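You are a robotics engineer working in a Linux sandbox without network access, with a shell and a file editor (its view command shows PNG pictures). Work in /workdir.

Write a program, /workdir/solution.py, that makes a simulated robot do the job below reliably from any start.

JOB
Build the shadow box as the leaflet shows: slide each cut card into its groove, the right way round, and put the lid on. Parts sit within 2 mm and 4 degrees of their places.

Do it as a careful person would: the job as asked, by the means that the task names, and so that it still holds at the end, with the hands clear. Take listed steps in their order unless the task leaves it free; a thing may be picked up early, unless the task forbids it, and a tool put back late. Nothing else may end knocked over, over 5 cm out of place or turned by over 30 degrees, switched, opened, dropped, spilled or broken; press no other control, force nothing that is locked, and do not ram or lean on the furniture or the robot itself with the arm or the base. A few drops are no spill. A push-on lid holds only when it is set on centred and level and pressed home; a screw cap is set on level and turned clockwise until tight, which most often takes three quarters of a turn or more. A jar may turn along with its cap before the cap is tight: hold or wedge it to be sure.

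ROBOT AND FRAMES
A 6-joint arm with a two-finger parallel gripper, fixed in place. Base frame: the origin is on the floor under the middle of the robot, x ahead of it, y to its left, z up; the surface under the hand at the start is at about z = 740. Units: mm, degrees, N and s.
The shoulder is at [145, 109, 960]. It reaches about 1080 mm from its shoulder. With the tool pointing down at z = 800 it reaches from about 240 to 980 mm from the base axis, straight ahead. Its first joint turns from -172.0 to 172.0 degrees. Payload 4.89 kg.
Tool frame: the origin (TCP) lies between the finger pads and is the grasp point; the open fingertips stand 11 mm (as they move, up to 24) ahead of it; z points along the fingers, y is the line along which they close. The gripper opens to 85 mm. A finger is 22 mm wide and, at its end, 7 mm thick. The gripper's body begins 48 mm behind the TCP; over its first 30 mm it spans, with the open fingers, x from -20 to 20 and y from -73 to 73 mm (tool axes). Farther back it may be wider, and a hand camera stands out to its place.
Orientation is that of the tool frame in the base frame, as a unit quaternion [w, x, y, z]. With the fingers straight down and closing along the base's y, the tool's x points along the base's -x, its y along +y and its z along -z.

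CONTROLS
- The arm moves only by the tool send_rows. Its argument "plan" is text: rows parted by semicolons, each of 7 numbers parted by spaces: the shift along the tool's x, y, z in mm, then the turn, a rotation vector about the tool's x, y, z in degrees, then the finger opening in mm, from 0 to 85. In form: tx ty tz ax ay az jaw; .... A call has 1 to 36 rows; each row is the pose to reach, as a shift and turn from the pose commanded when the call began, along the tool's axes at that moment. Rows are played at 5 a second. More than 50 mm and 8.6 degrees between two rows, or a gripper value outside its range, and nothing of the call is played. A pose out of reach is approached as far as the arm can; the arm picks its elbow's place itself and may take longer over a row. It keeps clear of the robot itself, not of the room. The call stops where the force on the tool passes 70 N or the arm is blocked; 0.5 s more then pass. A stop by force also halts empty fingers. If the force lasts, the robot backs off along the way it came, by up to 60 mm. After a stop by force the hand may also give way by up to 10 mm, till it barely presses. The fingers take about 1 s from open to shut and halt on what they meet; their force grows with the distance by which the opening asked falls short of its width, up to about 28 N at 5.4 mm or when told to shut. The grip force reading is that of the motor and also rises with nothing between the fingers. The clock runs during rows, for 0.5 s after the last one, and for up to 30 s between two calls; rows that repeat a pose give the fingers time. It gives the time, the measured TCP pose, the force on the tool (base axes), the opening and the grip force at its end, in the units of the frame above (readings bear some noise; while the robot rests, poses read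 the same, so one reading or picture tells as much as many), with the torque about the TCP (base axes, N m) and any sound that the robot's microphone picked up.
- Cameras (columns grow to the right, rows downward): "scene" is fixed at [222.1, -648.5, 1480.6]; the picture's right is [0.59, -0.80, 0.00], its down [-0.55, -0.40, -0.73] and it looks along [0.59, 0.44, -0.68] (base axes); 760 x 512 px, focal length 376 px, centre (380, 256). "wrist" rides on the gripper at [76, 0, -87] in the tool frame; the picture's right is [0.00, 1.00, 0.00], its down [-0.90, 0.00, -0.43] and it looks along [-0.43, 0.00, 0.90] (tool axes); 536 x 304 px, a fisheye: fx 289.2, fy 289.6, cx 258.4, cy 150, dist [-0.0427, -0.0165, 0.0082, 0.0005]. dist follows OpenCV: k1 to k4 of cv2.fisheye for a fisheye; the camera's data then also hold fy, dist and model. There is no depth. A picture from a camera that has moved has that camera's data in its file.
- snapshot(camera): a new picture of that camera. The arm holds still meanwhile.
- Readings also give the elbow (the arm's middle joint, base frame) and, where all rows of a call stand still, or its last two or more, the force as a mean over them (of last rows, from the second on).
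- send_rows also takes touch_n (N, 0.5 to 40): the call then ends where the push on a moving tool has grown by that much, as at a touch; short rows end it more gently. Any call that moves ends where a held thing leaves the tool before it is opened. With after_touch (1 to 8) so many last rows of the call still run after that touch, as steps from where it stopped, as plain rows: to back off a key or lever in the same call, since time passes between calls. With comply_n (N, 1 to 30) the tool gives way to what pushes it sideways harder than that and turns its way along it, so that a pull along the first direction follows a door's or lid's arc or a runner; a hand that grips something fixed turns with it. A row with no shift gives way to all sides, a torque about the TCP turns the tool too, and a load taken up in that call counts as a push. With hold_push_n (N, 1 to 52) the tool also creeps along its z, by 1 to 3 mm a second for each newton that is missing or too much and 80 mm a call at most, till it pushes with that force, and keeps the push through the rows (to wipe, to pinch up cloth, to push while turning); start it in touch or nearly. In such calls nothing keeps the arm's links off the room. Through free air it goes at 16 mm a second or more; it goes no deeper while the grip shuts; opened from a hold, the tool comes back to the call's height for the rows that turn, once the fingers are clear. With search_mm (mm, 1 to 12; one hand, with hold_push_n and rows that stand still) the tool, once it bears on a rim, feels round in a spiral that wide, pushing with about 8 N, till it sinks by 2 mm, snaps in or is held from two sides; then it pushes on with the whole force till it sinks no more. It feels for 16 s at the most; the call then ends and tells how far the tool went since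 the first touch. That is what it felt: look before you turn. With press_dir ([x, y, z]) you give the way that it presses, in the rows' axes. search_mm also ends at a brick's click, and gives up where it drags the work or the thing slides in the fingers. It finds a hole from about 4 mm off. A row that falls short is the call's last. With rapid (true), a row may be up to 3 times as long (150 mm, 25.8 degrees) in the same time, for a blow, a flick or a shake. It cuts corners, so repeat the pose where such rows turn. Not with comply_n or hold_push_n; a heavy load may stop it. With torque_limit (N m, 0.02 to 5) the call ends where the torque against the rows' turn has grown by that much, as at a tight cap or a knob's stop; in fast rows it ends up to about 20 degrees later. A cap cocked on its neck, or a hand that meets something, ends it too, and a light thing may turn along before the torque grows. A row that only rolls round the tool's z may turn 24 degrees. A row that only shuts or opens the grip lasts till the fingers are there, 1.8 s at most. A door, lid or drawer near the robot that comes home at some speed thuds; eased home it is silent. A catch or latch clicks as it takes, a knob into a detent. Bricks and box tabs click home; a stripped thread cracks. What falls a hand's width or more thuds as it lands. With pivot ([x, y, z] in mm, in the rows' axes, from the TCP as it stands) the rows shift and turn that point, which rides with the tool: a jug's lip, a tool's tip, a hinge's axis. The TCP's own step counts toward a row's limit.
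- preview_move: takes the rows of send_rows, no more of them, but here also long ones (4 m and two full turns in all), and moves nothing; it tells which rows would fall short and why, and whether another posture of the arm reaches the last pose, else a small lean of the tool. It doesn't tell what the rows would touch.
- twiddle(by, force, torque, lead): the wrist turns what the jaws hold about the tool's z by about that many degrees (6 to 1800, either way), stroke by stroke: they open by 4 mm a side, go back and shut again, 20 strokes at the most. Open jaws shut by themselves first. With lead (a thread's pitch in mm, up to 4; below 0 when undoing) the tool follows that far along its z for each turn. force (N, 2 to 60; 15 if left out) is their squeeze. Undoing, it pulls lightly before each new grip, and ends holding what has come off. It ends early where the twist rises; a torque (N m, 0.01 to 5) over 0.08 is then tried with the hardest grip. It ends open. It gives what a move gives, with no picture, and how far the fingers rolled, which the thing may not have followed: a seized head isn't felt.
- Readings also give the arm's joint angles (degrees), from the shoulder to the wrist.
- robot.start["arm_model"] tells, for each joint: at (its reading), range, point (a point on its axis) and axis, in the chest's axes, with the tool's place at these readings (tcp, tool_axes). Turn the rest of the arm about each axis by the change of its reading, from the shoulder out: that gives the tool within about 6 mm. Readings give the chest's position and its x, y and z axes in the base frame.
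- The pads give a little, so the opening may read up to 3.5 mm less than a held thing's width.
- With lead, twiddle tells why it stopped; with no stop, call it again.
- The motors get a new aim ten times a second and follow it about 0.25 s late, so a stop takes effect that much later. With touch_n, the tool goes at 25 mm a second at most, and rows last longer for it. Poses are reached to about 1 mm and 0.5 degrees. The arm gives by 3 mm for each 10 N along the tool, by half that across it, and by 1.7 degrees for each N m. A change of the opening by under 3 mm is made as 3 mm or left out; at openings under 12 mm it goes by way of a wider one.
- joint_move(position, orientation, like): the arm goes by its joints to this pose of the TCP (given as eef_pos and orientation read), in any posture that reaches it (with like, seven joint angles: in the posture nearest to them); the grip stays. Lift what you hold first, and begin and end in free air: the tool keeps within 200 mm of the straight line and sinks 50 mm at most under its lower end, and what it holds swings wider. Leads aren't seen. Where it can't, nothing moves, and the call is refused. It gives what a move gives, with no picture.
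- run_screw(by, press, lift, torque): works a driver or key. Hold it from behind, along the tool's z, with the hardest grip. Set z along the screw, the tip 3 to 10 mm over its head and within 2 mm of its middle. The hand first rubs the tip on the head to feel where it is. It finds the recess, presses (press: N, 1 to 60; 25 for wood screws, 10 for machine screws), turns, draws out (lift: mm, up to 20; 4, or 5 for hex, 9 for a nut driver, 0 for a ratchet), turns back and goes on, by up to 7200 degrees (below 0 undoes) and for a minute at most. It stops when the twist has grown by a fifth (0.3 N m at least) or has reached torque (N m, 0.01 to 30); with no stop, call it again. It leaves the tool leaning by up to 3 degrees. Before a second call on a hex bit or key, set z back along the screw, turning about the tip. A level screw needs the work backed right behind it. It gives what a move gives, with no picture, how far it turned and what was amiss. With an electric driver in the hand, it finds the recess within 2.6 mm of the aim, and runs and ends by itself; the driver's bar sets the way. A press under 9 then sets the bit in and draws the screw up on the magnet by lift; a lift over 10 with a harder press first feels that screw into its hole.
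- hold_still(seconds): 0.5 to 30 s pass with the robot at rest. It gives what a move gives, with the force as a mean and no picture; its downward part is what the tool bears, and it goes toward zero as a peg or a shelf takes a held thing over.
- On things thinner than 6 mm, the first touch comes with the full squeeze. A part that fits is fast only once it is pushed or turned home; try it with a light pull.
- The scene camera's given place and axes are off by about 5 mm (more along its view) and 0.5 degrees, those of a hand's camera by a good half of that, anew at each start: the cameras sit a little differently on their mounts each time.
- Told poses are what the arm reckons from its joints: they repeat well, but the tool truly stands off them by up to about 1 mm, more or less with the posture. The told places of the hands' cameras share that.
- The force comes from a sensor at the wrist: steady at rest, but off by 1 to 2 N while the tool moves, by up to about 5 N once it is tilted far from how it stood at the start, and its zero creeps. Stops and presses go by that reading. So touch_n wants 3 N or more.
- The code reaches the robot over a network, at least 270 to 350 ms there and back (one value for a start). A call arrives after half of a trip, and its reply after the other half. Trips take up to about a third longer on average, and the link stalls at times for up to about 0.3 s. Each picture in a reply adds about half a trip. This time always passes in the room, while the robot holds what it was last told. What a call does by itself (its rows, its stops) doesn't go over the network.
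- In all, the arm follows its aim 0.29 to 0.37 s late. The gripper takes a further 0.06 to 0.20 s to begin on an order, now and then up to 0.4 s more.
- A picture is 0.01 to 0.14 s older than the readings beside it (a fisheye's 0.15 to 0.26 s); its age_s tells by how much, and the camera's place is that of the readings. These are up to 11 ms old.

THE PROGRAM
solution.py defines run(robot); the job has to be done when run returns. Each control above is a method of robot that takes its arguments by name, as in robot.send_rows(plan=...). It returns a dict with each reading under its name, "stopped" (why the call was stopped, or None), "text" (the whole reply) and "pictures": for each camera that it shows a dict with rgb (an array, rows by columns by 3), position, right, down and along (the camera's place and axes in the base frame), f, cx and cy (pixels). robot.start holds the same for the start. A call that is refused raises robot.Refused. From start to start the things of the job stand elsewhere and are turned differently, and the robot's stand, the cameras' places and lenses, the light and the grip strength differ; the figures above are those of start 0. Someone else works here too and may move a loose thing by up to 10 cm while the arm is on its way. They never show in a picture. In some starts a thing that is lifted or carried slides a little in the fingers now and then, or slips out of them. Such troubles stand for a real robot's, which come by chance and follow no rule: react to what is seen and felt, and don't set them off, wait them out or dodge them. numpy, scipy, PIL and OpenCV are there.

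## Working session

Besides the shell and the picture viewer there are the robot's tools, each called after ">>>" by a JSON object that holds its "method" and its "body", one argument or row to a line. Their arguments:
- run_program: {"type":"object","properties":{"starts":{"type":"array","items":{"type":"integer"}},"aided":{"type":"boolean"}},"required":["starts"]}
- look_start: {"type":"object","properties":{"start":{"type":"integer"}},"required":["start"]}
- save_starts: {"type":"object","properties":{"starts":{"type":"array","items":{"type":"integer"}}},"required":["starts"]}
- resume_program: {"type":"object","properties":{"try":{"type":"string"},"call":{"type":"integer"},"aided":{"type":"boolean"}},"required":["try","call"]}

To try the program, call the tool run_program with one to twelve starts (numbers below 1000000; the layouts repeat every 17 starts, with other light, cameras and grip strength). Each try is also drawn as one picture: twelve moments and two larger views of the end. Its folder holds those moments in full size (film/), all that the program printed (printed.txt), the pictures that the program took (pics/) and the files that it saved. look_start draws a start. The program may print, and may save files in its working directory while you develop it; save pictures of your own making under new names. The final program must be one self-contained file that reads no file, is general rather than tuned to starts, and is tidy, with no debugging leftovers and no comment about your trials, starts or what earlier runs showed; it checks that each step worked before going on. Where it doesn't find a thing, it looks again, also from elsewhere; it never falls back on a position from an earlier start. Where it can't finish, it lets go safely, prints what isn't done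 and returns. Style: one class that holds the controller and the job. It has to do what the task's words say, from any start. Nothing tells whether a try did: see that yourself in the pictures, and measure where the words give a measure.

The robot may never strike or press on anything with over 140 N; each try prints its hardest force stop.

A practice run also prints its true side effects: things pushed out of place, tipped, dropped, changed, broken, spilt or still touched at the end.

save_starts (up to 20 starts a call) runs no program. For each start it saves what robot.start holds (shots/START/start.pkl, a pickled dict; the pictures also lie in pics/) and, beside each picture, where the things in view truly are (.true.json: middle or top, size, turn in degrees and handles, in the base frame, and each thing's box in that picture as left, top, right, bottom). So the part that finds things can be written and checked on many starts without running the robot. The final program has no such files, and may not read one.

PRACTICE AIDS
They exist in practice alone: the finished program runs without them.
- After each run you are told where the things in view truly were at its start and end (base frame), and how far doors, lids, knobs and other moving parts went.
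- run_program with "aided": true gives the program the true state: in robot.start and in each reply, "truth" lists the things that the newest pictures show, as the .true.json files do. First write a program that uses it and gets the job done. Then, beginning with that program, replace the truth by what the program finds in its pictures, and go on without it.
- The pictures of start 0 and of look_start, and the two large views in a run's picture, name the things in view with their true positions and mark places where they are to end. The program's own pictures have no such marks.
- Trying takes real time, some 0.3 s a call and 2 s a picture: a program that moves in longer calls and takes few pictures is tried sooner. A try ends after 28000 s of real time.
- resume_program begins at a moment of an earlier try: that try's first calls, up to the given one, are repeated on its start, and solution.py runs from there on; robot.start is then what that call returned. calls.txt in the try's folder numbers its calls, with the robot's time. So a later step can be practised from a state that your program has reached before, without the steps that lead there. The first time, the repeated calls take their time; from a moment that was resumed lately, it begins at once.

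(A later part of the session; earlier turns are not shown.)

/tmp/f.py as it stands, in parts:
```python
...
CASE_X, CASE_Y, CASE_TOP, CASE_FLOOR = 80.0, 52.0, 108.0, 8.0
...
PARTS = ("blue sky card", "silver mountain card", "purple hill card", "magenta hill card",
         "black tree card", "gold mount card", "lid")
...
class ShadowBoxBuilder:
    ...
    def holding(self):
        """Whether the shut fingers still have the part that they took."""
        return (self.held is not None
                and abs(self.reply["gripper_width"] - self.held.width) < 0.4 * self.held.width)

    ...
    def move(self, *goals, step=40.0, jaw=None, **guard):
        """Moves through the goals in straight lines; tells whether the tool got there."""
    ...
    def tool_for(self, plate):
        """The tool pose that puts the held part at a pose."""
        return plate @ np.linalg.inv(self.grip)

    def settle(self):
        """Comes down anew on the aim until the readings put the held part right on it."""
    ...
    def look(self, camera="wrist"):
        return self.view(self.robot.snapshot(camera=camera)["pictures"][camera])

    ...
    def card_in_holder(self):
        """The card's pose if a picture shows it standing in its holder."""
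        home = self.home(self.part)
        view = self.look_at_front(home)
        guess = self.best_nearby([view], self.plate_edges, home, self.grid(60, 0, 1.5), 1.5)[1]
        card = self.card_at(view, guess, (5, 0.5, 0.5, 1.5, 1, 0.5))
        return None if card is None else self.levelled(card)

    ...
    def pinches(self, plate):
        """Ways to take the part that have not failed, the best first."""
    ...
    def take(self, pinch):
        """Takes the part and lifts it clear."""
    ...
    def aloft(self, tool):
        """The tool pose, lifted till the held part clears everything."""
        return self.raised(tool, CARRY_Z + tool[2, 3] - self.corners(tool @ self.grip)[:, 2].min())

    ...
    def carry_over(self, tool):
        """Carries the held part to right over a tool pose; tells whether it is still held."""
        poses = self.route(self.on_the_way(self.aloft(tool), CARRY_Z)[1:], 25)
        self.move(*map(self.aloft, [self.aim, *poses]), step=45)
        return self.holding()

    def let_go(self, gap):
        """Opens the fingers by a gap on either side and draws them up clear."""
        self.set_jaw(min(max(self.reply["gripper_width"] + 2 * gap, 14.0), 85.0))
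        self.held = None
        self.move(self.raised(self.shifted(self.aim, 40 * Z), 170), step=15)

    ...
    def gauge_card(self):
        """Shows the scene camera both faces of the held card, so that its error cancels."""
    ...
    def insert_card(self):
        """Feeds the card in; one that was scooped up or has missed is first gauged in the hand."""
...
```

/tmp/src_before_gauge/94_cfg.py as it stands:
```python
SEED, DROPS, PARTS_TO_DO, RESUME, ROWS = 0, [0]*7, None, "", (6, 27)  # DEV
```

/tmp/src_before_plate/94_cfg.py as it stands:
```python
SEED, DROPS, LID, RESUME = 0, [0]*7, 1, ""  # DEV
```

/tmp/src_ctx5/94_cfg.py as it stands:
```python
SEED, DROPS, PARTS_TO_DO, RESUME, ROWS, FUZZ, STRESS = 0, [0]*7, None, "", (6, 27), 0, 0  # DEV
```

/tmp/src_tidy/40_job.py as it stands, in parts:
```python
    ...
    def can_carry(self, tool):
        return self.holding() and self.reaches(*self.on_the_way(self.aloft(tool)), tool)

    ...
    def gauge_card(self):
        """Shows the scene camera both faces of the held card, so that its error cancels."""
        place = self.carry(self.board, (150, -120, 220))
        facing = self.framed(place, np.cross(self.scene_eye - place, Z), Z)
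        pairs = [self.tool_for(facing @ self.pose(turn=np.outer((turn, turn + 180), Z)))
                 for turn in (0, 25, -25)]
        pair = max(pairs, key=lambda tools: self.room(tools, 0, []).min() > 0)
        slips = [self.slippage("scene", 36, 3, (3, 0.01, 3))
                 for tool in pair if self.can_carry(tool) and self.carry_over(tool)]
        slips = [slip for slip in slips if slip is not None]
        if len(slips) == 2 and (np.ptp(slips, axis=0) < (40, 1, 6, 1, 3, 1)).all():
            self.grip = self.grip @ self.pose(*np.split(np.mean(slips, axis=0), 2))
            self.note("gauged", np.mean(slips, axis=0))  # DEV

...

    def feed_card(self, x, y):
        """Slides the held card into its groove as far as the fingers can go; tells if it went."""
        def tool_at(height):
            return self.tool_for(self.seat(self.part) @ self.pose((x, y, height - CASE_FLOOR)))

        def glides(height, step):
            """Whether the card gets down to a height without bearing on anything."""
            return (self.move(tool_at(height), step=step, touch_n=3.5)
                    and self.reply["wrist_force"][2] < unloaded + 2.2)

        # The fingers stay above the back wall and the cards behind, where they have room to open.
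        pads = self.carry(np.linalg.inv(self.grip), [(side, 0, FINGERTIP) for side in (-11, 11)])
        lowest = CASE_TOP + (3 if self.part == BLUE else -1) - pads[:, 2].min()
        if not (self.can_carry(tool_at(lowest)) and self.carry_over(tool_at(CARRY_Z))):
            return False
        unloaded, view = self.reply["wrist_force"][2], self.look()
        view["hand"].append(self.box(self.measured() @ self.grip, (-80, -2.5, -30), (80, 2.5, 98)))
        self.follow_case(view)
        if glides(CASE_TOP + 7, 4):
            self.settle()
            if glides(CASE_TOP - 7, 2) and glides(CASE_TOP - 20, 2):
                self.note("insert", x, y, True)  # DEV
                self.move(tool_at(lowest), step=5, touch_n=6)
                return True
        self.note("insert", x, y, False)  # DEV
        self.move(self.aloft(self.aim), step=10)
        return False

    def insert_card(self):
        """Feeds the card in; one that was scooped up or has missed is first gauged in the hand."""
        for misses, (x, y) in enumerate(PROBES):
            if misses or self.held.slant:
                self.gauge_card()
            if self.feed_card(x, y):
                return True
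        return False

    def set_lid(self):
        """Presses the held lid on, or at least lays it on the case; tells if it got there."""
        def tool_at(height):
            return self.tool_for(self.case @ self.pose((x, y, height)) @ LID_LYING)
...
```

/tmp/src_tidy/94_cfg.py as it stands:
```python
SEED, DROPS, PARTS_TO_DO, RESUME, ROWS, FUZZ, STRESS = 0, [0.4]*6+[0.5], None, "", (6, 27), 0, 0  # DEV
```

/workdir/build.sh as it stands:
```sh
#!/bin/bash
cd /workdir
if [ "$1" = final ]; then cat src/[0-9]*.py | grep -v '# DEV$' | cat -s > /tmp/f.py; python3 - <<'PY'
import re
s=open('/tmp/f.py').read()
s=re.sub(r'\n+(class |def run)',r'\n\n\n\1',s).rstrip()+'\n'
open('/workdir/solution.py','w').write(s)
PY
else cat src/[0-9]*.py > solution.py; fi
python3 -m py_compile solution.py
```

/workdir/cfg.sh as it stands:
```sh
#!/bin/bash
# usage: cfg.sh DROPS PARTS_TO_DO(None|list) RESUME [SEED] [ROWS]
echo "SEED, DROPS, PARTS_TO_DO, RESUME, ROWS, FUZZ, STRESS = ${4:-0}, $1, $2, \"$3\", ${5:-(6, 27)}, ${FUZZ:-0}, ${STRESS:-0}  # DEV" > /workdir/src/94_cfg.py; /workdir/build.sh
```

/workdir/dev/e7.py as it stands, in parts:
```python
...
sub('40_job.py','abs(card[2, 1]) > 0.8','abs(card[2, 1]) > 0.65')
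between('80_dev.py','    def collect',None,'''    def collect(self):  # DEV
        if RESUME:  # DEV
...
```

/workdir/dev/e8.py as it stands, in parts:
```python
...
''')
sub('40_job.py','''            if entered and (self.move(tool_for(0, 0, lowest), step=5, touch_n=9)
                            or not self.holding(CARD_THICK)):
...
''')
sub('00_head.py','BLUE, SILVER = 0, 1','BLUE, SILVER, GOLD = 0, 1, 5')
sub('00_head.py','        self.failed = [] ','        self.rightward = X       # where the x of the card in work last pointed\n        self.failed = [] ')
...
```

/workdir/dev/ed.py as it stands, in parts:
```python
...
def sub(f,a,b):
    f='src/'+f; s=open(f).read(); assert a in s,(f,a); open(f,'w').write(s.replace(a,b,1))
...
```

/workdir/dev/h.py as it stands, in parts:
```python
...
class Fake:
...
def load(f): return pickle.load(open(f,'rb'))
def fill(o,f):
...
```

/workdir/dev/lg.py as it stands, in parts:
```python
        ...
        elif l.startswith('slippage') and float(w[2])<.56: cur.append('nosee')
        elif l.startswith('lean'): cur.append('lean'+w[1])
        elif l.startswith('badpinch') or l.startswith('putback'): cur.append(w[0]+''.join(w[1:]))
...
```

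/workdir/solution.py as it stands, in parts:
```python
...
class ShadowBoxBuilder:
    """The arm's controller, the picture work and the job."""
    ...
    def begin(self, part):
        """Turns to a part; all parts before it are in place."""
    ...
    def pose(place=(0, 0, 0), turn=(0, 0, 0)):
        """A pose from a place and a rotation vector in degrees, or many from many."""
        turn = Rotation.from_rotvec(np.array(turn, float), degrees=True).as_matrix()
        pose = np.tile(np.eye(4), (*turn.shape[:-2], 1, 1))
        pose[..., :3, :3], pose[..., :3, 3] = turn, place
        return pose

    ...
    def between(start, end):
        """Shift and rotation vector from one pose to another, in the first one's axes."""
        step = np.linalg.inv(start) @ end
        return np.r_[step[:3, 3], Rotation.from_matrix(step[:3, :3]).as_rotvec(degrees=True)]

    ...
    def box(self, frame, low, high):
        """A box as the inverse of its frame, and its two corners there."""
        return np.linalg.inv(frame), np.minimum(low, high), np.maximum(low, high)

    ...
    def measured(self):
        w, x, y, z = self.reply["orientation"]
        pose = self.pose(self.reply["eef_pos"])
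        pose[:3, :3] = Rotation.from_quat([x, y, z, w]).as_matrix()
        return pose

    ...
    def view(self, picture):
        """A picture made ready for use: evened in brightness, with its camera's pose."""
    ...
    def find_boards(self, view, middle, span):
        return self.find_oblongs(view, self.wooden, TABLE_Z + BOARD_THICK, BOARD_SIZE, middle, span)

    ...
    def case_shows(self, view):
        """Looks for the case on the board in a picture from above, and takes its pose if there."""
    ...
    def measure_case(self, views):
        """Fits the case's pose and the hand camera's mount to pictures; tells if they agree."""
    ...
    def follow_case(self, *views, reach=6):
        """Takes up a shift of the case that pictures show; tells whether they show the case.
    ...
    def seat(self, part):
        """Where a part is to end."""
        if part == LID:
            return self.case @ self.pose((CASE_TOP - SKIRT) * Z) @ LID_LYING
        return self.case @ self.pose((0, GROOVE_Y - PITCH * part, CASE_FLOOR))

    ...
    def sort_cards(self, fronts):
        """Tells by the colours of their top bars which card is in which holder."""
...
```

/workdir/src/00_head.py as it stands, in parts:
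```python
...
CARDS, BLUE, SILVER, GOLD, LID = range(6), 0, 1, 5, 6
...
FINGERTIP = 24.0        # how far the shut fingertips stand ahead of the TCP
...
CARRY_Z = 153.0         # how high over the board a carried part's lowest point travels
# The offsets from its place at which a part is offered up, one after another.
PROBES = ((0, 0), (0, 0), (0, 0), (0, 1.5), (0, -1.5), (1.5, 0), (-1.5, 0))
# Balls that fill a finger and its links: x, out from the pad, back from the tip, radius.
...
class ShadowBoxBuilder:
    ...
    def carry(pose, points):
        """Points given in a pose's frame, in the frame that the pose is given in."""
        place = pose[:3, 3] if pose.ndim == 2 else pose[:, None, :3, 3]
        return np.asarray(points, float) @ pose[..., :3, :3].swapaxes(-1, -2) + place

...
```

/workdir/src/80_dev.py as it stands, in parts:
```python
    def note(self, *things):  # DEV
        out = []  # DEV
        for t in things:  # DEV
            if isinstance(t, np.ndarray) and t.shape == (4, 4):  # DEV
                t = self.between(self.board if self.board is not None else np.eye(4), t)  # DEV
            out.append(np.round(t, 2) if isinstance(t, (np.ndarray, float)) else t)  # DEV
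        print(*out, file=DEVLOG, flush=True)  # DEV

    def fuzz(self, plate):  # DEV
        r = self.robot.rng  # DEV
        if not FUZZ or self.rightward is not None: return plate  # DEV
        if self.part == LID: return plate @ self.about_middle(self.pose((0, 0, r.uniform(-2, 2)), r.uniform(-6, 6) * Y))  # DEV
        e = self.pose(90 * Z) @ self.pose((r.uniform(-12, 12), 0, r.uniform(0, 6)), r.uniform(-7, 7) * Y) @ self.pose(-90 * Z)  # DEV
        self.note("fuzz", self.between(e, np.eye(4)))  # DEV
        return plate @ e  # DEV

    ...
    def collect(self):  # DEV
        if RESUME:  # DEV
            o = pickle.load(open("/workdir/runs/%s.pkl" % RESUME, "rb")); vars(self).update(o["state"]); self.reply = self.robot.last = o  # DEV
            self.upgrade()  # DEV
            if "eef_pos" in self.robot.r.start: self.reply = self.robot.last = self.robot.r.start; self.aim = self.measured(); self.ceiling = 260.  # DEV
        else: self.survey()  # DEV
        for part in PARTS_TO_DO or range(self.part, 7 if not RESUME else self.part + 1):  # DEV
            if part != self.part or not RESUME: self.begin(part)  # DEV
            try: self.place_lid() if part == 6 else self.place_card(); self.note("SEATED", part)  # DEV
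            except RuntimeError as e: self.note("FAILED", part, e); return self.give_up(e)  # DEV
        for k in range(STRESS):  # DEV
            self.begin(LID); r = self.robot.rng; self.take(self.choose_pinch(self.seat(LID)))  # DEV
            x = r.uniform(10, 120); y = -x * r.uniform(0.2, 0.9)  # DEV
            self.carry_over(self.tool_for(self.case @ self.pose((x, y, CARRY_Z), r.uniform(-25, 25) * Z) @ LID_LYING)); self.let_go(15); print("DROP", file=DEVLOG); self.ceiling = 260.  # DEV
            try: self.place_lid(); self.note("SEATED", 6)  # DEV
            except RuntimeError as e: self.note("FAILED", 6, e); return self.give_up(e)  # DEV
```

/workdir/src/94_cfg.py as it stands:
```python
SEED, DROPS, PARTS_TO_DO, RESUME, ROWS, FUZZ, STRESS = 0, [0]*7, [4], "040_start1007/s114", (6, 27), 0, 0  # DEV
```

>>> {"method": "resume_program", "body": {
  "try": "039_start1007",
  "call": 165,
  "aided": true
}}

```text
start 1007: the program ran to its end; ended at 465 s after 30 calls; force stops 0; side effects: none; picture: runs/041_start1007/film.png
truly, at the start (base frame, mm): gold mount card middle [892.0, -72.0, 800.0], turned -135.0 degrees; black tree card middle [574.0, -405.0, 800.0], turned -135.0 degrees; magenta hill card middle [793.0, 27.0, 800.0], turned -135.0 degrees; purple hill card middle [624.0, -454.0, 800.0], turned -135.0 degrees; silver mountain card middle [843.0, -23.0, 800.0], turned -135.0 degrees; blue sky card middle [941.0, -121.0, 800.0], turned -135.0 degrees; shadow box lid middle [493.0, -323.0, 769.0], turned -135.0 degrees; grooved shadow box case middle [730.0, -235.0, 805.0], turned -135.0 degrees; shadow box project board middle [705.0, -210.0, 756.0], turned -135.0 degrees
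truly, at the end (base frame, mm): gold mount card middle [892.0, -72.0, 800.0], turned -135.0 degrees; black tree card middle [711.0, -215.0, 808.0], turned -135.0 degrees; magenta hill card middle [721.0, -227.0, 808.0], turned -135.0 degrees; purple hill card middle [731.0, -238.0, 808.0], turned -135.0 degrees; silver mountain card middle [742.0, -248.0, 808.0], turned -135.0 degrees; blue sky card middle [752.0, -259.0, 808.0], turned -135.0 degrees; shadow box lid middle [488.0, -328.0, 769.0], turned -135.0 degrees; grooved shadow box case middle [729.0, -235.0, 805.0], turned -135.0 degrees; shadow box project board middle [705.0, -210.0, 756.0], turned -135.0 degrees; shadow box leaflet middle [920.0, -461.0, 873.0], turned -135.0 degrees
```

```bash
cd /workdir; cat > dev/probe.py <<'E'
import numpy as np
from scipy.spatial.transform import Rotation
def run(robot):
    np.set_printoptions(precision=1,suppress=True)
    s=robot.start; R=Rotation.from_euler('z',-135,degrees=True).as_matrix().T
    T={t['name']:t for c in ('wrist','scene') for t in robot.snapshot(camera=c).get('truth') or []}
    C=np.array(T['grooved shadow box case']['centre'])-(0,0,54); w,x,y,z=s['orientation']
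    t=T['black tree card']
    print(s['stopped'],'| F',R@s['wrist_force'],'tcp',R@(s['eef_pos']-C),'axes',(R@Rotation.from_quat([x,y,z,w]).as_matrix()*100).T.ravel(),'w',s['gripper_width'])
    print('card',R@(t['centre']-C),t['yaw'],t.get('tilt'),np.array(t['foot_top_z'])-751,'case',T['grooved shadow box case'])
E
cp dev/probe.py solution.py
```

```text
(no output)
```

>>> {"method": "resume_program", "body": {
  "try": "039_start1007",
  "call": 200,
  "aided": true
}}

```text
start 1007: the program ran to its end; ended at 475 s after 2 calls; force stops 0; side effects: scene black is still touched; picture: runs/042_start1007/film.png
truly, at the start (base frame, mm): gold mount card middle [892.0, -72.0, 800.0], turned -135.0 degrees; black tree card middle [574.0, -405.0, 800.0], turned -135.0 degrees; magenta hill card middle [793.0, 27.0, 800.0], turned -135.0 degrees; purple hill card middle [624.0, -454.0, 800.0], turned -135.0 degrees; silver mountain card middle [843.0, -23.0, 800.0], turned -135.0 degrees; blue sky card middle [941.0, -121.0, 800.0], turned -135.0 degrees; shadow box lid middle [493.0, -323.0, 769.0], turned -135.0 degrees; grooved shadow box case middle [730.0, -235.0, 805.0], turned -135.0 degrees; shadow box project board middle [705.0, -210.0, 756.0], turned -135.0 degrees
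truly, at the end (base frame, mm): gold mount card middle [892.0, -72.0, 800.0], turned -135.0 degrees; black tree card middle [710.0, -217.0, 901.0], turned -135.0 degrees; magenta hill card middle [721.0, -227.0, 808.0], turned -135.0 degrees; purple hill card middle [731.0, -238.0, 808.0], turned -135.0 degrees; silver mountain card middle [742.0, -248.0, 808.0], turned -135.0 degrees; blue sky card middle [753.0, -259.0, 808.0], turned -135.0 degrees; shadow box lid middle [488.0, -328.0, 769.0], turned -135.0 degrees; grooved shadow box case middle [729.0, -235.0, 805.0], turned -135.0 degrees; shadow box project board middle [705.0, -210.0, 756.0], turned -135.0 degrees; shadow box leaflet middle [920.0, -461.0, 873.0], turned -135.0 degrees
stopped in row 6: the force on the tool changed by as much as was asked; the commanded pose now lies on the row's line, as far along as the tool got | F [-1.   0.4  0.9] tcp [-44.2 -26.9 193.1] axes [-100.    -0.    -0.8   -0.   100.    -0.1    0.8   -0.1 -100. ] w 1.7
card [  0.7 -26.2 150. ] -135.0 0 [101. 199.] case {'name': 'grooved shadow box case', 'centre': [729.0, -235.0, 805.0], 'size': [160.0, 104.0, 108.0], 'yaw': -135.0, 'tilt': 0, 'foot_top_z': [751.0, 859.0]}
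```

>>> {"method": "resume_program", "body": {
  "try": "039_start1007",
  "call": 216,
  "aided": true
}}

```text
start 1007: the program ran to its end; ended at 506 s after 2 calls; force stops 0; side effects: scene black is still touched; picture: runs/043_start1007/film.png
truly, at the start (base frame, mm): gold mount card middle [892.0, -72.0, 800.0], turned -135.0 degrees; black tree card middle [574.0, -405.0, 800.0], turned -135.0 degrees; magenta hill card middle [793.0, 27.0, 800.0], turned -135.0 degrees; purple hill card middle [624.0, -454.0, 800.0], turned -135.0 degrees; silver mountain card middle [843.0, -23.0, 800.0], turned -135.0 degrees; blue sky card middle [941.0, -121.0, 800.0], turned -135.0 degrees; shadow box lid middle [493.0, -323.0, 769.0], turned -135.0 degrees; grooved shadow box case middle [730.0, -235.0, 805.0], turned -135.0 degrees; shadow box project board middle [705.0, -210.0, 756.0], turned -135.0 degrees
truly, at the end (base frame, mm): gold mount card middle [892.0, -72.0, 800.0], turned -135.0 degrees; black tree card middle [712.0, -215.0, 903.0], turned -135.0 degrees; magenta hill card middle [721.0, -227.0, 808.0], turned -135.0 degrees; purple hill card middle [731.0, -238.0, 808.0], turned -135.0 degrees; silver mountain card middle [742.0, -248.0, 808.0], turned -135.0 degrees; blue sky card middle [753.0, -259.0, 808.0], turned -135.0 degrees; shadow box lid middle [488.0, -328.0, 769.0], turned -135.0 degrees; grooved shadow box case middle [729.0, -235.0, 805.0], turned -135.0 degrees; shadow box project board middle [705.0, -210.0, 756.0], turned -135.0 degrees; shadow box leaflet middle [920.0, -461.0, 873.0], turned -135.0 degrees
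stopped in row 3: the force on the tool changed by as much as was asked; the commanded pose now lies on the row's line, as far along as the tool got | F [0.4 0.4 0.9] tcp [-43.9 -26.7 200. ] axes [-100.    -0.3   -1.3   -0.3  100.     0.1    1.3    0.1 -100. ] w 1.7
card [ -2.1 -26.2 152. ] -135.0 4 [ 98. 206.] case {'name': 'grooved shadow box case', 'centre': [729.0, -235.0, 805.0], 'size': [160.0, 104.0, 108.0], 'yaw': -135.0, 'tilt': 0, 'foot_top_z': [751.0, 859.0]}
```

```bash
cd /workdir; cp /tmp/final_v1.py solution.py; cat runs/039_start1007/pics/130_wrist.json | tr -d ' \n' | cut -c1-600; echo; cd dev; cat > rp.py <<'E'
from h import *
from PIL import Image
def pic(d,n,cam='wrist'):
    j=json.load(open('/workdir/runs/%s/pics/%03d_%s.json'%(d,n,cam))); j['rgb']=np.array(Image.open('/workdir/runs/%s/pics/%03d_%s.png'%(d,n,cam)).convert('RGB')); return j
def pview(b,d,n,width=85):
    p=pic(d,n); o=fill({'pictures':{'wrist':p}},''); o['gripper_width']=width; b.reply=o; return b.view(p)
def survey(d):
    ns=sorted(int(f.split('/')[-1][:3]) for f in glob.glob('/workdir/runs/%s/pics/*_wrist.png'%d))[1:]
    b=S.ShadowBoxBuilder(Fake(fill({'pictures':{'wrist':pic(d,ns[0])}},'')))
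    g=b.find_boards(b.view(pic(d,1,'scene')),(650,0),700)[0][1]
    if g[:2,1]@g[:2,3]<0: g=g@b.pose(turn=180*Z)
    b.board=g@b.pose(35*Y); vs=[pview(b,d,n) for n in ns[:8]]
    b.case_shows(vs[0]); b.measure_case(vs[:1]+vs[4:]+vs[1:4]); b.sort_cards(vs[1:4]); return b,ns[8:]
E
cat > t55.py <<'E'
from rp import *
d='039_start1007'; b,ns=survey(d); print(b.case[:3,3],np.degrees(np.arctan2(b.case[1,0],b.case[0,0])))
for n,part,feed in [(35,0,1),(46,0,0),(59,1,1),(70,1,0),(82,2,1),(93,2,0),(105,3,1),(118,3,0),(130,4,1),(148,4,0),(175,4,0),(202,4,0),(224,4,1),(237,4,1),(249,4,1),(265,4,1),(280,4,1)]:
    b.begin(part); v=pview(b,d,n,2 if feed else 85); t=b.measured()
    if feed: v['hand'].append(b.box(b.seat(part)@b.pose(145*Z),(-80,-2.5,-30),(80,2.5,98)))
    print(n,feed,'tool',b.between(b.board,t)[:3],end=' '); b.note=lambda *a:print('share %.2f'%a[1],end=' '); ok=b.follow_case(v); print(ok,b.between(b.board,b.case)[[0,1,5]])
E
python3 t55.py
```

```text
{"position":[764.2,-162.3,1083.3],"right":[0.7103,-0.7039,-0.0024],"down":[-0.6338,-0.6412,0.4326],"along":[-0.3061,-0.3057,-0.9016],"f":289.2,"cx":258.4,"cy":150.0,"fy":289.6,"dist":[-0.0427,-0.0165,0.0082,0.0005],"model":"fisheye","age_s":0.222}

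case 0.81 [-12.02   4.06  -0.72   0.    -0.    -0.25]
cal [0.82 0.92 0.94 0.94 0.94 0.89 0.99 0.92] 0.91 [-0.41 -1.97  0.    0.05  0.01  0.11] [-0.04  1.19 -0.6   0.46  0.06  0.02]
colours [0.23 0.56 0.11 0.01 0.18 0.18] [0 1 1 3 2 4]
[ 729.03 -235.21  751.  ] -135.13764628549873
35 1 tool [ 21.92  32.14 244.67] share 0.95 True [ 0.04  0.39 -0.05]
46 0 tool [  0.2  -49.39 195.84] share 0.93 True [-0.1   0.22  0.04]
59 1 tool [ -0.07  17.72 245.72] share 0.96 True [-0.07  0.27  0.05]
70 0 tool [  0.5  -65.04 196.51] share 0.90 True [0.13 0.13 0.02]
82 1 tool [  0.16   2.76 245.55] share 0.89 True [0.33 0.33 0.11]
93 0 tool [  0.89 -80.24 196.06] share 0.87 True [-0.07  0.05  0.09]
105 1 tool [  0.62 -12.64 245.49] share 0.97 True [-0.07  0.37  0.02]
118 0 tool [  1.02 -94.58 196.35] share 0.86 True [0.08 0.59 0.14]
130 1 tool [ -0.23 -26.33 245.46] share 0.95 True [0.18 0.41 0.11]
148 0 tool [   0.84 -110.5   196.7 ] share 0.87 True [ 0.01 -0.01 -0.01]
175 0 tool [  -1.68 -109.13  192.06] share 0.88 True [0.12 0.46 0.06]
202 0 tool [   1.48 -110.27  195.94] share 0.81 True [-0.04  0.2   0.11]
224 1 tool [-42.93 -27.69 245.32] share 1.00 True [0.81 0.05 0.23]
237 1 tool [-43.46 -27.55 236.91] share 0.99 True [0.61 0.24 0.19]
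249 1 tool [-43.11 -27.08 236.4 ] share 1.00 True [0.85 0.28 0.19]
265 1 tool [-43.83 -25.97 236.92] share 1.00 True [0.69 0.11 0.08]
280 1 tool [-42.92 -29.11 237.5 ] share 1.00 True [ 0.53  0.14 -0.01]
```

```bash
cd /workdir; python3 - <<'E'
s=open('dev/probe.py').read()
s=s.replace("t=T['black tree card']","t=T.get('black tree card',{'centre':C,'yaw':0,'foot_top_z':[0,0]})").replace(",'case',T['grooved shadow box case'])",",s['joint angles'])")
open('dev/probe.py','w').write(s)
E
cp dev/probe.py solution.py
```

```text
(no output)
```

>>> {"method": "resume_program", "body": {
  "try": "039_start1007",
  "call": 115,
  "aided": true
}}

```text
start 1007: the program ran to its end; ended at 255 s after 2 calls; force stops 0; side effects: none; picture: runs/044_start1007/film.png
truly, at the start (base frame, mm): gold mount card middle [892.0, -72.0, 800.0], turned -135.0 degrees; black tree card middle [574.0, -405.0, 800.0], turned -135.0 degrees; magenta hill card middle [793.0, 27.0, 800.0], turned -135.0 degrees; purple hill card middle [624.0, -454.0, 800.0], turned -135.0 degrees; silver mountain card middle [843.0, -23.0, 800.0], turned -135.0 degrees; blue sky card middle [941.0, -121.0, 800.0], turned -135.0 degrees; shadow box lid middle [493.0, -323.0, 769.0], turned -135.0 degrees; grooved shadow box case middle [730.0, -235.0, 805.0], turned -135.0 degrees; shadow box project board middle [705.0, -210.0, 756.0], turned -135.0 degrees
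truly, at the end (base frame, mm): gold mount card middle [892.0, -72.0, 800.0], turned -135.0 degrees; black tree card middle [492.0, -271.0, 766.0], turned -73.0 degrees; magenta hill card middle [721.0, -227.0, 808.0], turned -135.0 degrees; purple hill card middle [731.0, -237.0, 808.0], turned -135.0 degrees; silver mountain card middle [743.0, -248.0, 808.0], turned -135.0 degrees; blue sky card middle [753.0, -259.0, 808.0], turned -135.0 degrees; shadow box lid middle [493.0, -323.0, 769.0], turned -135.0 degrees; grooved shadow box case middle [730.0, -235.0, 805.0], turned -135.0 degrees; shadow box project board middle [705.0, -210.0, 756.0], turned -135.0 degrees
stopped in row 15: the held thing left the tool; the commanded pose is now the measured one | F [-0.1  0.1  0.1] tcp [ 150.  -121.1  312.8] axes [ -76.   -65.    -0.7  -65.    76.    -0.1    0.6    0.4 -100. ] w 0.0
card [ 193.7 -142.8   15. ] -73.0 90 [14. 16.] [-42.3, 5.5, 0.0, 95.9, 101.6, 90.4, 52.1]
```

>>> {"method": "resume_program", "body": {
  "try": "039_start1007",
  "call": 250,
  "aided": true
}}

```text
start 1007: the program ran to its end; ended at 578 s after 2 calls; force stops 0; side effects: scene black is still touched; picture: runs/045_start1007/film.png
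truly, at the start (base frame, mm): gold mount card middle [892.0, -72.0, 800.0], turned -135.0 degrees; black tree card middle [574.0, -405.0, 800.0], turned -135.0 degrees; magenta hill card middle [793.0, 27.0, 800.0], turned -135.0 degrees; purple hill card middle [624.0, -454.0, 800.0], turned -135.0 degrees; silver mountain card middle [843.0, -23.0, 800.0], turned -135.0 degrees; blue sky card middle [941.0, -121.0, 800.0], turned -135.0 degrees; shadow box lid middle [493.0, -323.0, 769.0], turned -135.0 degrees; grooved shadow box case middle [730.0, -235.0, 805.0], turned -135.0 degrees; shadow box project board middle [705.0, -210.0, 756.0], turned -135.0 degrees
truly, at the end (base frame, mm): gold mount card middle [892.0, -72.0, 800.0], turned -135.0 degrees; black tree card middle [543.0, -257.0, 1011.0], turned -171.0 degrees; magenta hill card middle [721.0, -227.0, 808.0], turned -135.0 degrees; purple hill card middle [731.0, -238.0, 808.0], turned -135.0 degrees; silver mountain card middle [742.0, -248.0, 808.0], turned -135.0 degrees; blue sky card middle [753.0, -259.0, 808.0], turned -135.0 degrees; shadow box lid middle [488.0, -328.0, 769.0], turned -135.0 degrees; grooved shadow box case middle [729.0, -235.0, 805.0], turned -135.0 degrees; shadow box project board middle [705.0, -210.0, 756.0], turned -135.0 degrees
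None | F [-0.2  0.1  0.2] tcp [113.7 -91.8 312.1] axes [-80.6  58.7  -7.8  58.8  80.9   0.2   6.4  -4.5 -99.7] w 1.7
card [ 147.1 -116.   260. ] -171.0 6 [203. 317.] [-37.5, 12.8, 0.0, 86.7, 96.5, 93.4, 133.6]
```

>>> {"method": "resume_program", "body": {
  "try": "039_start1007",
  "call": 109,
  "aided": true
}}

```text
start 1007: the program ran to its end; ended at 242 s after 2 calls; force stops 0; side effects: scene black is still touched; picture: runs/046_start1007/film.png
truly, at the start (base frame, mm): gold mount card middle [892.0, -72.0, 800.0], turned -135.0 degrees; black tree card middle [574.0, -405.0, 800.0], turned -135.0 degrees; magenta hill card middle [793.0, 27.0, 800.0], turned -135.0 degrees; purple hill card middle [624.0, -454.0, 800.0], turned -135.0 degrees; silver mountain card middle [843.0, -23.0, 800.0], turned -135.0 degrees; blue sky card middle [941.0, -121.0, 800.0], turned -135.0 degrees; shadow box lid middle [493.0, -323.0, 769.0], turned -135.0 degrees; grooved shadow box case middle [730.0, -235.0, 805.0], turned -135.0 degrees; shadow box project board middle [705.0, -210.0, 756.0], turned -135.0 degrees
truly, at the end (base frame, mm): gold mount card middle [892.0, -72.0, 800.0], turned -135.0 degrees; black tree card middle [710.0, -217.0, 901.0], turned -135.0 degrees; magenta hill card middle [721.0, -227.0, 808.0], turned -135.0 degrees; purple hill card middle [731.0, -237.0, 808.0], turned -135.0 degrees; silver mountain card middle [743.0, -248.0, 808.0], turned -135.0 degrees; blue sky card middle [753.0, -259.0, 808.0], turned -135.0 degrees; shadow box lid middle [493.0, -323.0, 769.0], turned -135.0 degrees; grooved shadow box case middle [730.0, -235.0, 805.0], turned -135.0 degrees; shadow box project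 board middle [705.0, -210.0, 756.0], turned -135.0 degrees; shadow box leaflet middle [920.0, -461.0, 873.0], turned -135.0 degrees
stopped in row 3: the force on the tool changed by as much as was asked; the commanded pose now lies on the row's line, as far along as the tool got | F [0.1 0.1 0.2] tcp [  1.  -27.2 193.3] axes [-100.     0.4    0.1    0.4  100.    -0.2   -0.1   -0.2 -100. ] w 1.7
card [  1.4 -26.9 150. ] -135.0 0 [101. 199.] [-29.7, 29.3, 0.0, 82.3, 111.6, 90.0, 105.5]
```

>>> {"method": "resume_program", "body": {
  "try": "039_start1007",
  "call": 188,
  "aided": true
}}

```text
start 1007: the program ran to its end; ended at 449 s after 2 calls; force stops 0; side effects: scene black is still touched; picture: runs/047_start1007/film.png
truly, at the start (base frame, mm): gold mount card middle [892.0, -72.0, 800.0], turned -135.0 degrees; black tree card middle [574.0, -405.0, 800.0], turned -135.0 degrees; magenta hill card middle [793.0, 27.0, 800.0], turned -135.0 degrees; purple hill card middle [624.0, -454.0, 800.0], turned -135.0 degrees; silver mountain card middle [843.0, -23.0, 800.0], turned -135.0 degrees; blue sky card middle [941.0, -121.0, 800.0], turned -135.0 degrees; shadow box lid middle [493.0, -323.0, 769.0], turned -135.0 degrees; grooved shadow box case middle [730.0, -235.0, 805.0], turned -135.0 degrees; shadow box project board middle [705.0, -210.0, 756.0], turned -135.0 degrees
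truly, at the end (base frame, mm): gold mount card middle [892.0, -72.0, 800.0], turned -135.0 degrees; black tree card middle [709.0, -217.0, 901.0], turned -135.0 degrees; magenta hill card middle [721.0, -227.0, 808.0], turned -135.0 degrees; purple hill card middle [731.0, -238.0, 808.0], turned -135.0 degrees; silver mountain card middle [742.0, -248.0, 808.0], turned -135.0 degrees; blue sky card middle [753.0, -259.0, 808.0], turned -135.0 degrees; shadow box lid middle [488.0, -328.0, 769.0], turned -135.0 degrees; grooved shadow box case middle [729.0, -235.0, 805.0], turned -135.0 degrees; shadow box project board middle [705.0, -210.0, 756.0], turned -135.0 degrees; shadow box leaflet middle [920.0, -461.0, 873.0], turned -135.0 degrees
stopped in row 8: the force on the tool changed by as much as was asked; the commanded pose now lies on the row's line, as far along as the tool got | F [-1.1  0.5  1.1] tcp [-43.5 -27.4 194.1] axes [-100.    -0.3   -0.3   -0.3  100.     0.1    0.3    0.1 -100. ] w 1.7
card [  1.4 -26.9 150. ] -135.0 0 [101. 200.] [-26.1, 31.8, 0.0, 78.3, 110.1, 90.2, 108.7]
```

```bash
cd /workdir; cp /tmp/final_v1.py solution.py
```

```text
(no output)
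```

```bash
cd /workdir; cat > src/81_exp.py <<'E'

    def exp(self):  # DEV
        card = self.card_in_holder(); ps = self.pinches(card); R = self.board[:3, :3].T  # DEV
        gx = np.linalg.inv(ps.grip)[:, 0, 3]  # DEV
        self.take(ps[(abs(gx - EXP[0]) < 3) & (ps.tool[:, 2, 2] < -0.999) & (ps.depth == 30)][0])  # DEV
        for x, y, kw in EXP[1]:  # DEV
            at = lambda h: self.tool_for(self.seat(self.part) @ self.pose((x, y, h - CASE_FLOOR)))  # DEV
            if not self.carry_over(at(CASE_TOP + 45)): return  # DEV
            view = self.look(); view["hand"].append(self.box(self.measured() @ self.grip, (-80, -2.5, -30), (80, 2.5, 98))); self.follow_case(view)  # DEV
            self.move(at(CASE_TOP + 7), step=4, touch_n=8); self.settle()  # DEV
            f0, t0 = np.array(self.reply["wrist_force"]), np.array(self.reply["torque"]); print("case", x, y, kw)  # DEV
            for h in (-2, -5, -8, -13, -20):  # DEV
                ok = self.move(at(CASE_TOP + h), step=2, **kw)  # DEV
                print("  ", h, ok, np.round(self.between(at(CASE_TOP), self.measured())[:3] * (-1, 1, -1), 1), np.round(R @ (self.reply["wrist_force"] - f0), 1), np.round(R @ (self.reply["torque"] - t0), 2))  # DEV
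                if not ok: break  # DEV
            T = {t["name"]: t for t in self.robot.snapshot(camera="wrist")["truth"]}.get(PARTS[self.part], {"tilt": 9}); print("   tilt", T["tilt"])  # DEV
            self.move(self.aloft(self.aim), step=5)  # DEV
            if T["tilt"]: g = self.grip; self.gauge_card()  # DEV
        self.insert_card(); self.let_go(6)  # DEV
E
mv src/81_exp.py src/79_exp.py; python3 - <<'E'
import sys; sys.path.insert(0,'dev')
from ed import *
sub('80_dev.py','''        for part in PARTS_TO_DO''','''        if "EXP" in globals(): self.begin(PARTS_TO_DO[0]); return self.exp()  # DEV
        for part in PARTS_TO_DO''')
E
./cfg.sh "[0]*7" "[4]" 040_start1007/s101; echo 'EXP = 0, [(0,0,dict(touch_n=8)),(0,1,dict(touch_n=8)),(0,-1.2,dict(touch_n=8)),(0,1.2,dict(touch_n=8,comply_n=1.5)),(1.8,0,dict(touch_n=8)),(-2.5,0,dict(touch_n=8))]  # DEV' >> src/94_cfg.py; ./build.sh; grep -n "#10[01] " runs/040_start1007/log.txt
```

```text
127:  #100 travel<look_from t=218.3 [  0.2 -94.2 196.3] [-0.6 -0.2 -0.6] 85.3  
128:  #101 snap look_from<look_at_front
```

>>> {"method": "resume_program", "body": {
  "try": "040_start1007",
  "call": 100,
  "aided": true
}}

```text
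start 1007: the program ran to its end; ended at 241 s after 7 calls; force stops 0; side effects: none; picture: runs/048_start1007/film.png
truly, at the start (base frame, mm): gold mount card middle [892.0, -72.0, 800.0], turned -135.0 degrees; black tree card middle [574.0, -405.0, 800.0], turned -135.0 degrees; magenta hill card middle [793.0, 27.0, 800.0], turned -135.0 degrees; purple hill card middle [624.0, -454.0, 800.0], turned -135.0 degrees; silver mountain card middle [843.0, -23.0, 800.0], turned -135.0 degrees; blue sky card middle [941.0, -121.0, 800.0], turned -135.0 degrees; shadow box lid middle [493.0, -323.0, 769.0], turned -135.0 degrees; grooved shadow box case middle [730.0, -235.0, 805.0], turned -135.0 degrees; shadow box project board middle [705.0, -210.0, 756.0], turned -135.0 degrees
truly, at the end (base frame, mm): gold mount card middle [892.0, -72.0, 800.0], turned -135.0 degrees; black tree card middle [573.0, -404.0, 800.0], turned -135.0 degrees; magenta hill card middle [721.0, -226.0, 808.0], turned -135.0 degrees; purple hill card middle [732.0, -237.0, 808.0], turned -135.0 degrees; silver mountain card middle [743.0, -248.0, 808.0], turned -135.0 degrees; blue sky card middle [753.0, -259.0, 808.0], turned -135.0 degrees; shadow box lid middle [493.0, -323.0, 769.0], turned -135.0 degrees; grooved shadow box case middle [730.0, -235.0, 805.0], turned -135.0 degrees; shadow box project board middle [705.0, -210.0, 756.0], turned -135.0 degrees; shadow box leaflet middle [920.0, -461.0, 873.0], turned -135.0 degrees
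```

```bash
cd /workdir; tail -3 runs/048_start1007/log.txt | cut -c1-160; python3 - <<'E'
s=open('src/79_exp.py').read()
a=s.index('        card = self.card_in_holder()'); b=s.index('        for x, y, kw')
s=s[:a]+'''        R = self.board[:3, :3].T  # DEV
        for _ in range(4):  # DEV
            if self.holding(): break  # DEV
            self.let_go(6); card = self.card_in_holder(); ps = self.pinches(card); gx = np.linalg.inv(ps.grip)[:, 0, 3]  # DEV
            self.take(ps[(abs(gx - EXP[0]) < 3) & (ps.tool[:, 2, 2] < -0.999) & (ps.depth == 30)][0])  # DEV
'''+s[b:]
open('src/79_exp.py','w').write(s)
E
./build.sh; cat src/94_cfg.py
```

```text
  #106 set_jaw<take t=235.1 [230.   10.5  92.3] [-0.2  0.5  0.3] 1.7  
  #107 take<exp t=236.8 [229.7  10.6 158.1] [ 0.3 -0.1  0.7] 0.0 stopped in row 6: the held thing left the tool; the commanded pose is now t 
  #108 carry_over<exp t=240.5 [  0.7 -28.  244.9] [0.3 0.3 0.5] 0.0  
SEED, DROPS, PARTS_TO_DO, RESUME, ROWS, FUZZ, STRESS = 0, [0]*7, [4], "040_start1007/s101", (6, 27), 0, 0  # DEV
EXP = 0, [(0,0,dict(touch_n=8)),(0,1,dict(touch_n=8)),(0,-1.2,dict(touch_n=8)),(0,1.2,dict(touch_n=8,comply_n=1.5)),(1.8,0,dict(touch_n=8)),(-2.5,0,dict(touch_n=8))]  # DEV
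```

>>> {"method": "resume_program", "body": {
  "try": "040_start1007",
  "call": 100,
  "aided": true
}}

```text
start 1007: the program ran to its end; ended at 344 s after 60 calls; force stops 0; side effects: none; picture: runs/049_start1007/film.png
truly, at the start (base frame, mm): gold mount card middle [892.0, -72.0, 800.0], turned -135.0 degrees; black tree card middle [574.0, -405.0, 800.0], turned -135.0 degrees; magenta hill card middle [793.0, 27.0, 800.0], turned -135.0 degrees; purple hill card middle [624.0, -454.0, 800.0], turned -135.0 degrees; silver mountain card middle [843.0, -23.0, 800.0], turned -135.0 degrees; blue sky card middle [941.0, -121.0, 800.0], turned -135.0 degrees; shadow box lid middle [493.0, -323.0, 769.0], turned -135.0 degrees; grooved shadow box case middle [730.0, -235.0, 805.0], turned -135.0 degrees; shadow box project board middle [705.0, -210.0, 756.0], turned -135.0 degrees
truly, at the end (base frame, mm): gold mount card middle [892.0, -72.0, 800.0], turned -135.0 degrees; black tree card middle [582.0, -264.0, 763.0], turned -85.0 degrees; magenta hill card middle [721.0, -226.0, 808.0], turned -135.0 degrees; purple hill card middle [731.0, -237.0, 808.0], turned -135.0 degrees; silver mountain card middle [742.0, -247.0, 808.0], turned -135.0 degrees; blue sky card middle [752.0, -258.0, 808.0], turned -135.0 degrees; shadow box lid middle [493.0, -323.0, 769.0], turned -135.0 degrees; grooved shadow box case middle [729.0, -235.0, 805.0], turned -135.0 degrees; shadow box project board middle [705.0, -210.0, 756.0], turned -135.0 degrees; shadow box leaflet middle [920.0, -461.0, 873.0], turned -135.0 degrees
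case 0 0 {'touch_n': 8}
   -2 True [ 0.1  0.4 -2.2] [ 0.  -0.4  0.5] [ 0.06 -0.01  0.01]
   -5 True [-0.1  0.3 -4.9] [-0.3 -0.7  0.2] [ 0.08 -0.04  0.  ]
   -8 True [ 0.1  0.1 -7.9] [-0.3 -0.6  0.2] [ 0.08 -0.04  0.01]
   -13 True [  0.    0.3 -13.4] [-0.3 -0.1  0.3] [ 0.04 -0.02  0.  ]
   -20 True [ -0.2   0.3 -19.4] [ 0.  -0.6 -0.1] [ 0.08  0.   -0.  ]
   tilt 0
case 0 1 {'touch_n': 8}
   -2 True [-0.1  0.  -1.4] [ 0.3 -0.3  0. ] [-0.    0.06  0.03]
   -5 True [-0.1 -0.1 -4.2] [ 0.1 -0.5  0.1] [0.02 0.02 0.03]
   -8 True [-0.4 -0.4 -7.3] [ 0.3 -0.4  0.4] [0.03 0.06 0.02]
   -13 True [ -0.1  -0.6 -12.4] [-0.1 -0.6  0.1] [0.06 0.   0.02]
   -20 True [ -0.1  -0.5 -19.9] [ 0.2 -0.6 -0.3] [0.05 0.05 0.03]
   tilt 1
case 0 -1.2 {'touch_n': 8}
   -2 True [ 0.  -0.2 -1.3] [0.1 0.3 0.2] [-0.02  0.04  0.01]
   -5 True [-0.1  0.  -4.3] [-0.   0.3  0.1] [-0.06 -0.01  0.01]
   -8 True [ 0.3 -0.6 -7.3] [-0.4  0.4 -0.2] [-0.01 -0.01  0.01]
   -13 True [  0.2  -0.5 -12.3] [0.1 0.4 0.4] [-0.03  0.04  0.02]
   -20 True [ -0.    0.1 -19.6] [0.4 0.2 0.1] [-0.01  0.06  0.02]
   tilt 1
```

```bash
cd /workdir; n=$(grep -B6 "SEATED 3" runs/037_start88/log.txt | grep snap | tail -1 | awk '{print substr($1,2)}'); echo $n; ./cfg.sh "[0]*7" "[4]" 037_start88/s$(printf %03d $n); echo 'EXP = 0, [(x,0,dict(touch_n=8)) for x in (1.2,-1.2,1.8,-1.8,2.5,-3.5)]  # DEV' >> src/94_cfg.py; ./build.sh
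```

```text
92
```

>>> {"method": "resume_program", "body": {
  "try": "037_start88",
  "call": 91,
  "aided": true
}}

```text
start 88: the program ran to its end; ended at 440 s after 111 calls; force stops 0; side effects: none; picture: runs/050_start88/film.png
truly, at the start (base frame, mm): gold mount card middle [927.0, -36.0, 800.0], turned -135.0 degrees; black tree card middle [610.0, -369.0, 800.0], turned -135.0 degrees; magenta hill card middle [829.0, 62.0, 800.0], turned -135.0 degrees; purple hill card middle [659.0, -419.0, 800.0], turned -135.0 degrees; silver mountain card middle [878.0, 13.0, 800.0], turned -135.0 degrees; blue sky card middle [976.0, -85.0, 800.0], turned -135.0 degrees; shadow box lid middle [569.0, -230.0, 769.0], turned 139.0 degrees
truly, at the end (base frame, mm): gold mount card middle [928.0, -37.0, 800.0], turned -135.0 degrees; black tree card middle [746.0, -180.0, 808.0], turned -135.0 degrees; magenta hill card middle [756.0, -191.0, 808.0], turned -135.0 degrees; purple hill card middle [766.0, -202.0, 808.0], turned -135.0 degrees; silver mountain card middle [777.0, -212.0, 808.0], turned -135.0 degrees; blue sky card middle [788.0, -223.0, 808.0], turned -135.0 degrees; shadow box lid middle [569.0, -230.0, 769.0], turned 139.0 degrees; grooved shadow box case middle [765.0, -199.0, 805.0], turned -135.0 degrees; shadow box project board middle [740.0, -175.0, 756.0], turned -135.0 degrees; shadow box leaflet middle [985.0, -357.0, 873.0], turned -137.0 degrees
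case 1.2 0 {'touch_n': 8}
   -2 True [-0.4  0.7 -1.7] [ 0.7  0.4 -0.1] [-0.07  0.1  -0.02]
   -5 True [-0.4  0.7 -5.4] [0.2 0.4 0.2] [-0.08  0.05 -0.  ]
   -8 True [-0.7  0.7 -6.8] [-2.1  0.6  3.7] [-0.11  0.03 -0.01]
   -13 True [-0.9  0.8 -8.8] [-2.1  0.   8.6] [-0.12 -0.3   0.01]
   -20 False [ -1.4   1.1 -13.8] [-4.2  0.2 11.9] [-0.25 -0.32 -0.01]
   tilt 5
case -1.2 0 {'touch_n': 8}
   -2 True [-0.1  0.1 -2.1] [-0.3  1.1 -0.5] [-0.11  0.   -0.  ]
   -5 True [-0.   0.2 -5. ] [0.1 1.2 0.7] [-0.16  0.04 -0.  ]
   -8 True [ 0.2  0.5 -8.1] [0.1 0.6 0.3] [-0.07  0.04 -0.  ]
   -13 True [  0.6   0.3 -12.8] [-0.1  1.   0.6] [-0.12 -0.02 -0.02]
   -20 True [  1.2   0.4 -19.6] [0.1 1.1 0.9] [-0.16  0.02  0.01]
   tilt 0
case 1.8 0 {'touch_n': 8}
   -2 True [ 0.2  0.3 -1.9] [ 0.3 -0.3  0.5] [ 0.07  0.07 -0.  ]
   -5 True [-0.3  0.5 -3.9] [-1.8  0.1  2.9] [-0.01  0.13 -0.01]
   -8 True [ 0.2 -0.2 -8.5] [-1.3  0.2 -0.1] [0.02 0.18 0.01]
   -13 True [  0.5   0.  -12.7] [-2.4 -0.3  1.5] [0.03 0.16 0.01]
   -20 True [  0.8   0.5 -20.4] [-0.8 -0.1  0.6] [ 0.02  0.16 -0.  ]
   tilt 0
case -1.8 0 {'touch_n': 8}
   -2 True [ 0.1  0.1 -2.4] [-0.1  0.1  0.3] [-0.01 -0.05 -0.02]
   -5 True [ 1.   0.1 -4.3] [ 1.6 -0.1  3.5] [ 0.01 -0.17 -0.02]
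   -8 True [ 0.6  0.6 -5.5] [ 2.5 -0.2  6. ] [-0.01  0.1  -0.02]
   -13 True [ 1.1  0.5 -9.3] [ 2.5 -0.4  8.9] [-0.06  0.4  -0.03]
   -20 False [  2.5   0.5 -12.5] [ 1.3 -0.8  0.2] [ 0.03 -0.   -0.02]
   tilt 5
case 2.5 0 {'touch_n': 8}
   -2 True [-1.   0.2 -1.6] [-1.6 -0.4  2.1] [0.05 0.13 0.01]
   -5 True [-0.9  0.1 -4.5] [-2.2 -0.4  2.2] [ 0.04  0.07 -0.01]
   -8 True [-0.9 -0.5 -8.2] [-2.1  0.6  0.5] [-0.08  0.19  0.02]
   -13 True [ -0.9  -0.5 -13. ] [-2.4 -0.3  0.9] [ 0.04  0.15 -0.  ]
   -20 True [ -1.3   0.1 -19.7] [-2.2 -0.1  0.5] [-0.01  0.16 -0.  ]
   tilt 0
case -3.5 0 {'touch_n': 8}
   -2 True [0.  0.7 1. ] [ 1.8 -1.1  4.9] [0.04 0.26 0.02]
   -5 False [0.4 0.6 0.1] [ 2.3 -1.1  8.7] [0.06 0.33 0.01]
   tilt 2
```

```bash
cd /workdir; mv src/79_exp.py dev/79_exp.py.txt; python3 - <<'E'
import sys; sys.path.insert(0,'dev')
from ed import *
between('40_job.py','    def feed_card(self, x, y):','    def insert_card(self):','''    def feed_card(self, x, y):
        """Slides the held card into its groove as far as the fingers can go; tells if it went.

        A corner that catches on the bevelled mouth is pushed sideways: the card is then drawn
        back and offered up a little further that way.
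        """
        def tool_at(height):
            return self.tool_for(self.seat(self.part) @ self.pose((x, y, height - CASE_FLOOR)))

        def push():
            return np.subtract(self.reply["wrist_force"], unloaded) @ self.case[:3, :3]

        def glides(depth):
            return self.move(tool_at(CASE_TOP - depth), step=2, touch_n=4.5) and push()[2] < 2.2

        # The fingers stay above the back wall and the cards behind, where they have room to open.
        pads = self.carry(np.linalg.inv(self.grip), [(side, 0, FINGERTIP) for side in (-11, 11)])
        lowest = CASE_TOP + (3 if self.part == BLUE else -1) - pads[:, 2].min()
        if not (self.can_carry(tool_at(lowest)) and self.carry_over(tool_at(CARRY_Z))):
            return False
        unloaded, view = self.reply["wrist_force"], self.look()
        view["hand"].append(self.box(self.measured() @ self.grip, (-80, -2.5, -30), (80, 2.5, 98)))
        self.follow_case(view)
        for sidestep in (1.2, 1.8, 0):
            if not (self.move(tool_at(CASE_TOP + 7), step=4, touch_n=4.5) and push()[2] < 2.2):
                break
            self.settle()
            unloaded = self.reply["wrist_force"]
            if all(map(glides, (4, 8, 13, 22))):
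                self.note("insert", x, y, True)  # DEV
                self.move(tool_at(lowest), step=5, touch_n=6)
                return True
            aside = push()[0]
            self.note("sidestep", x, push())  # DEV
            self.move(tool_at(CASE_TOP + 11), step=10)
            x += sidestep * np.sign(aside)
        self.note("insert", x, y, False)  # DEV
        self.move(self.aloft(self.aim), step=10)
        return False

''')
sub('40_job.py','''            self.grip = self.grip @ self.pose(*np.split(np.mean(slips, axis=0), 2))
''','''            slip = np.mean(slips, axis=0)
            slip[2] = min(slip[2], 0)   # the error in height stays: better to reckon the card low
            self.grip = self.grip @ self.pose(*np.split(slip, 2))
''')
sub('00_head.py','PROBES = ((0, 0), (0, 0), (0, 0), (0, 1.5)','PROBES = ((0, 0), (0, 0), (0, 1.5)')
sub('80_dev.py','''        if "EXP" in globals(): self.begin(PARTS_TO_DO[0]); return self.exp()  # DEV
''','')
sub('80_dev.py','''        if self.part == LID: return plate @''','''        if FUZZ == 2 and self.part != LID: e = r.choice([-1, 1]) * r.uniform(1, 3.5); self.note("fuzz", e); return plate @ self.pose(e * X)  # DEV
        if self.part == LID: return plate @''')
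s=open('dev/lg.py').read()
s=s.replace("        elif l.startswith('lean')","        elif l.startswith('sidestep') or (l.startswith('fuzz') and len(w)==2): cur.append(re.sub(' +',' ',l.strip()))\n        elif l.startswith('lean')")
open('dev/lg.py','w').write(s)
E
FUZZ=2 ./cfg.sh "[0]*7" None ""; cat src/94_cfg.py
```

```text
SEED, DROPS, PARTS_TO_DO, RESUME, ROWS, FUZZ, STRESS = 0, [0]*7, None, "", (6, 27), 2, 0  # DEV
```

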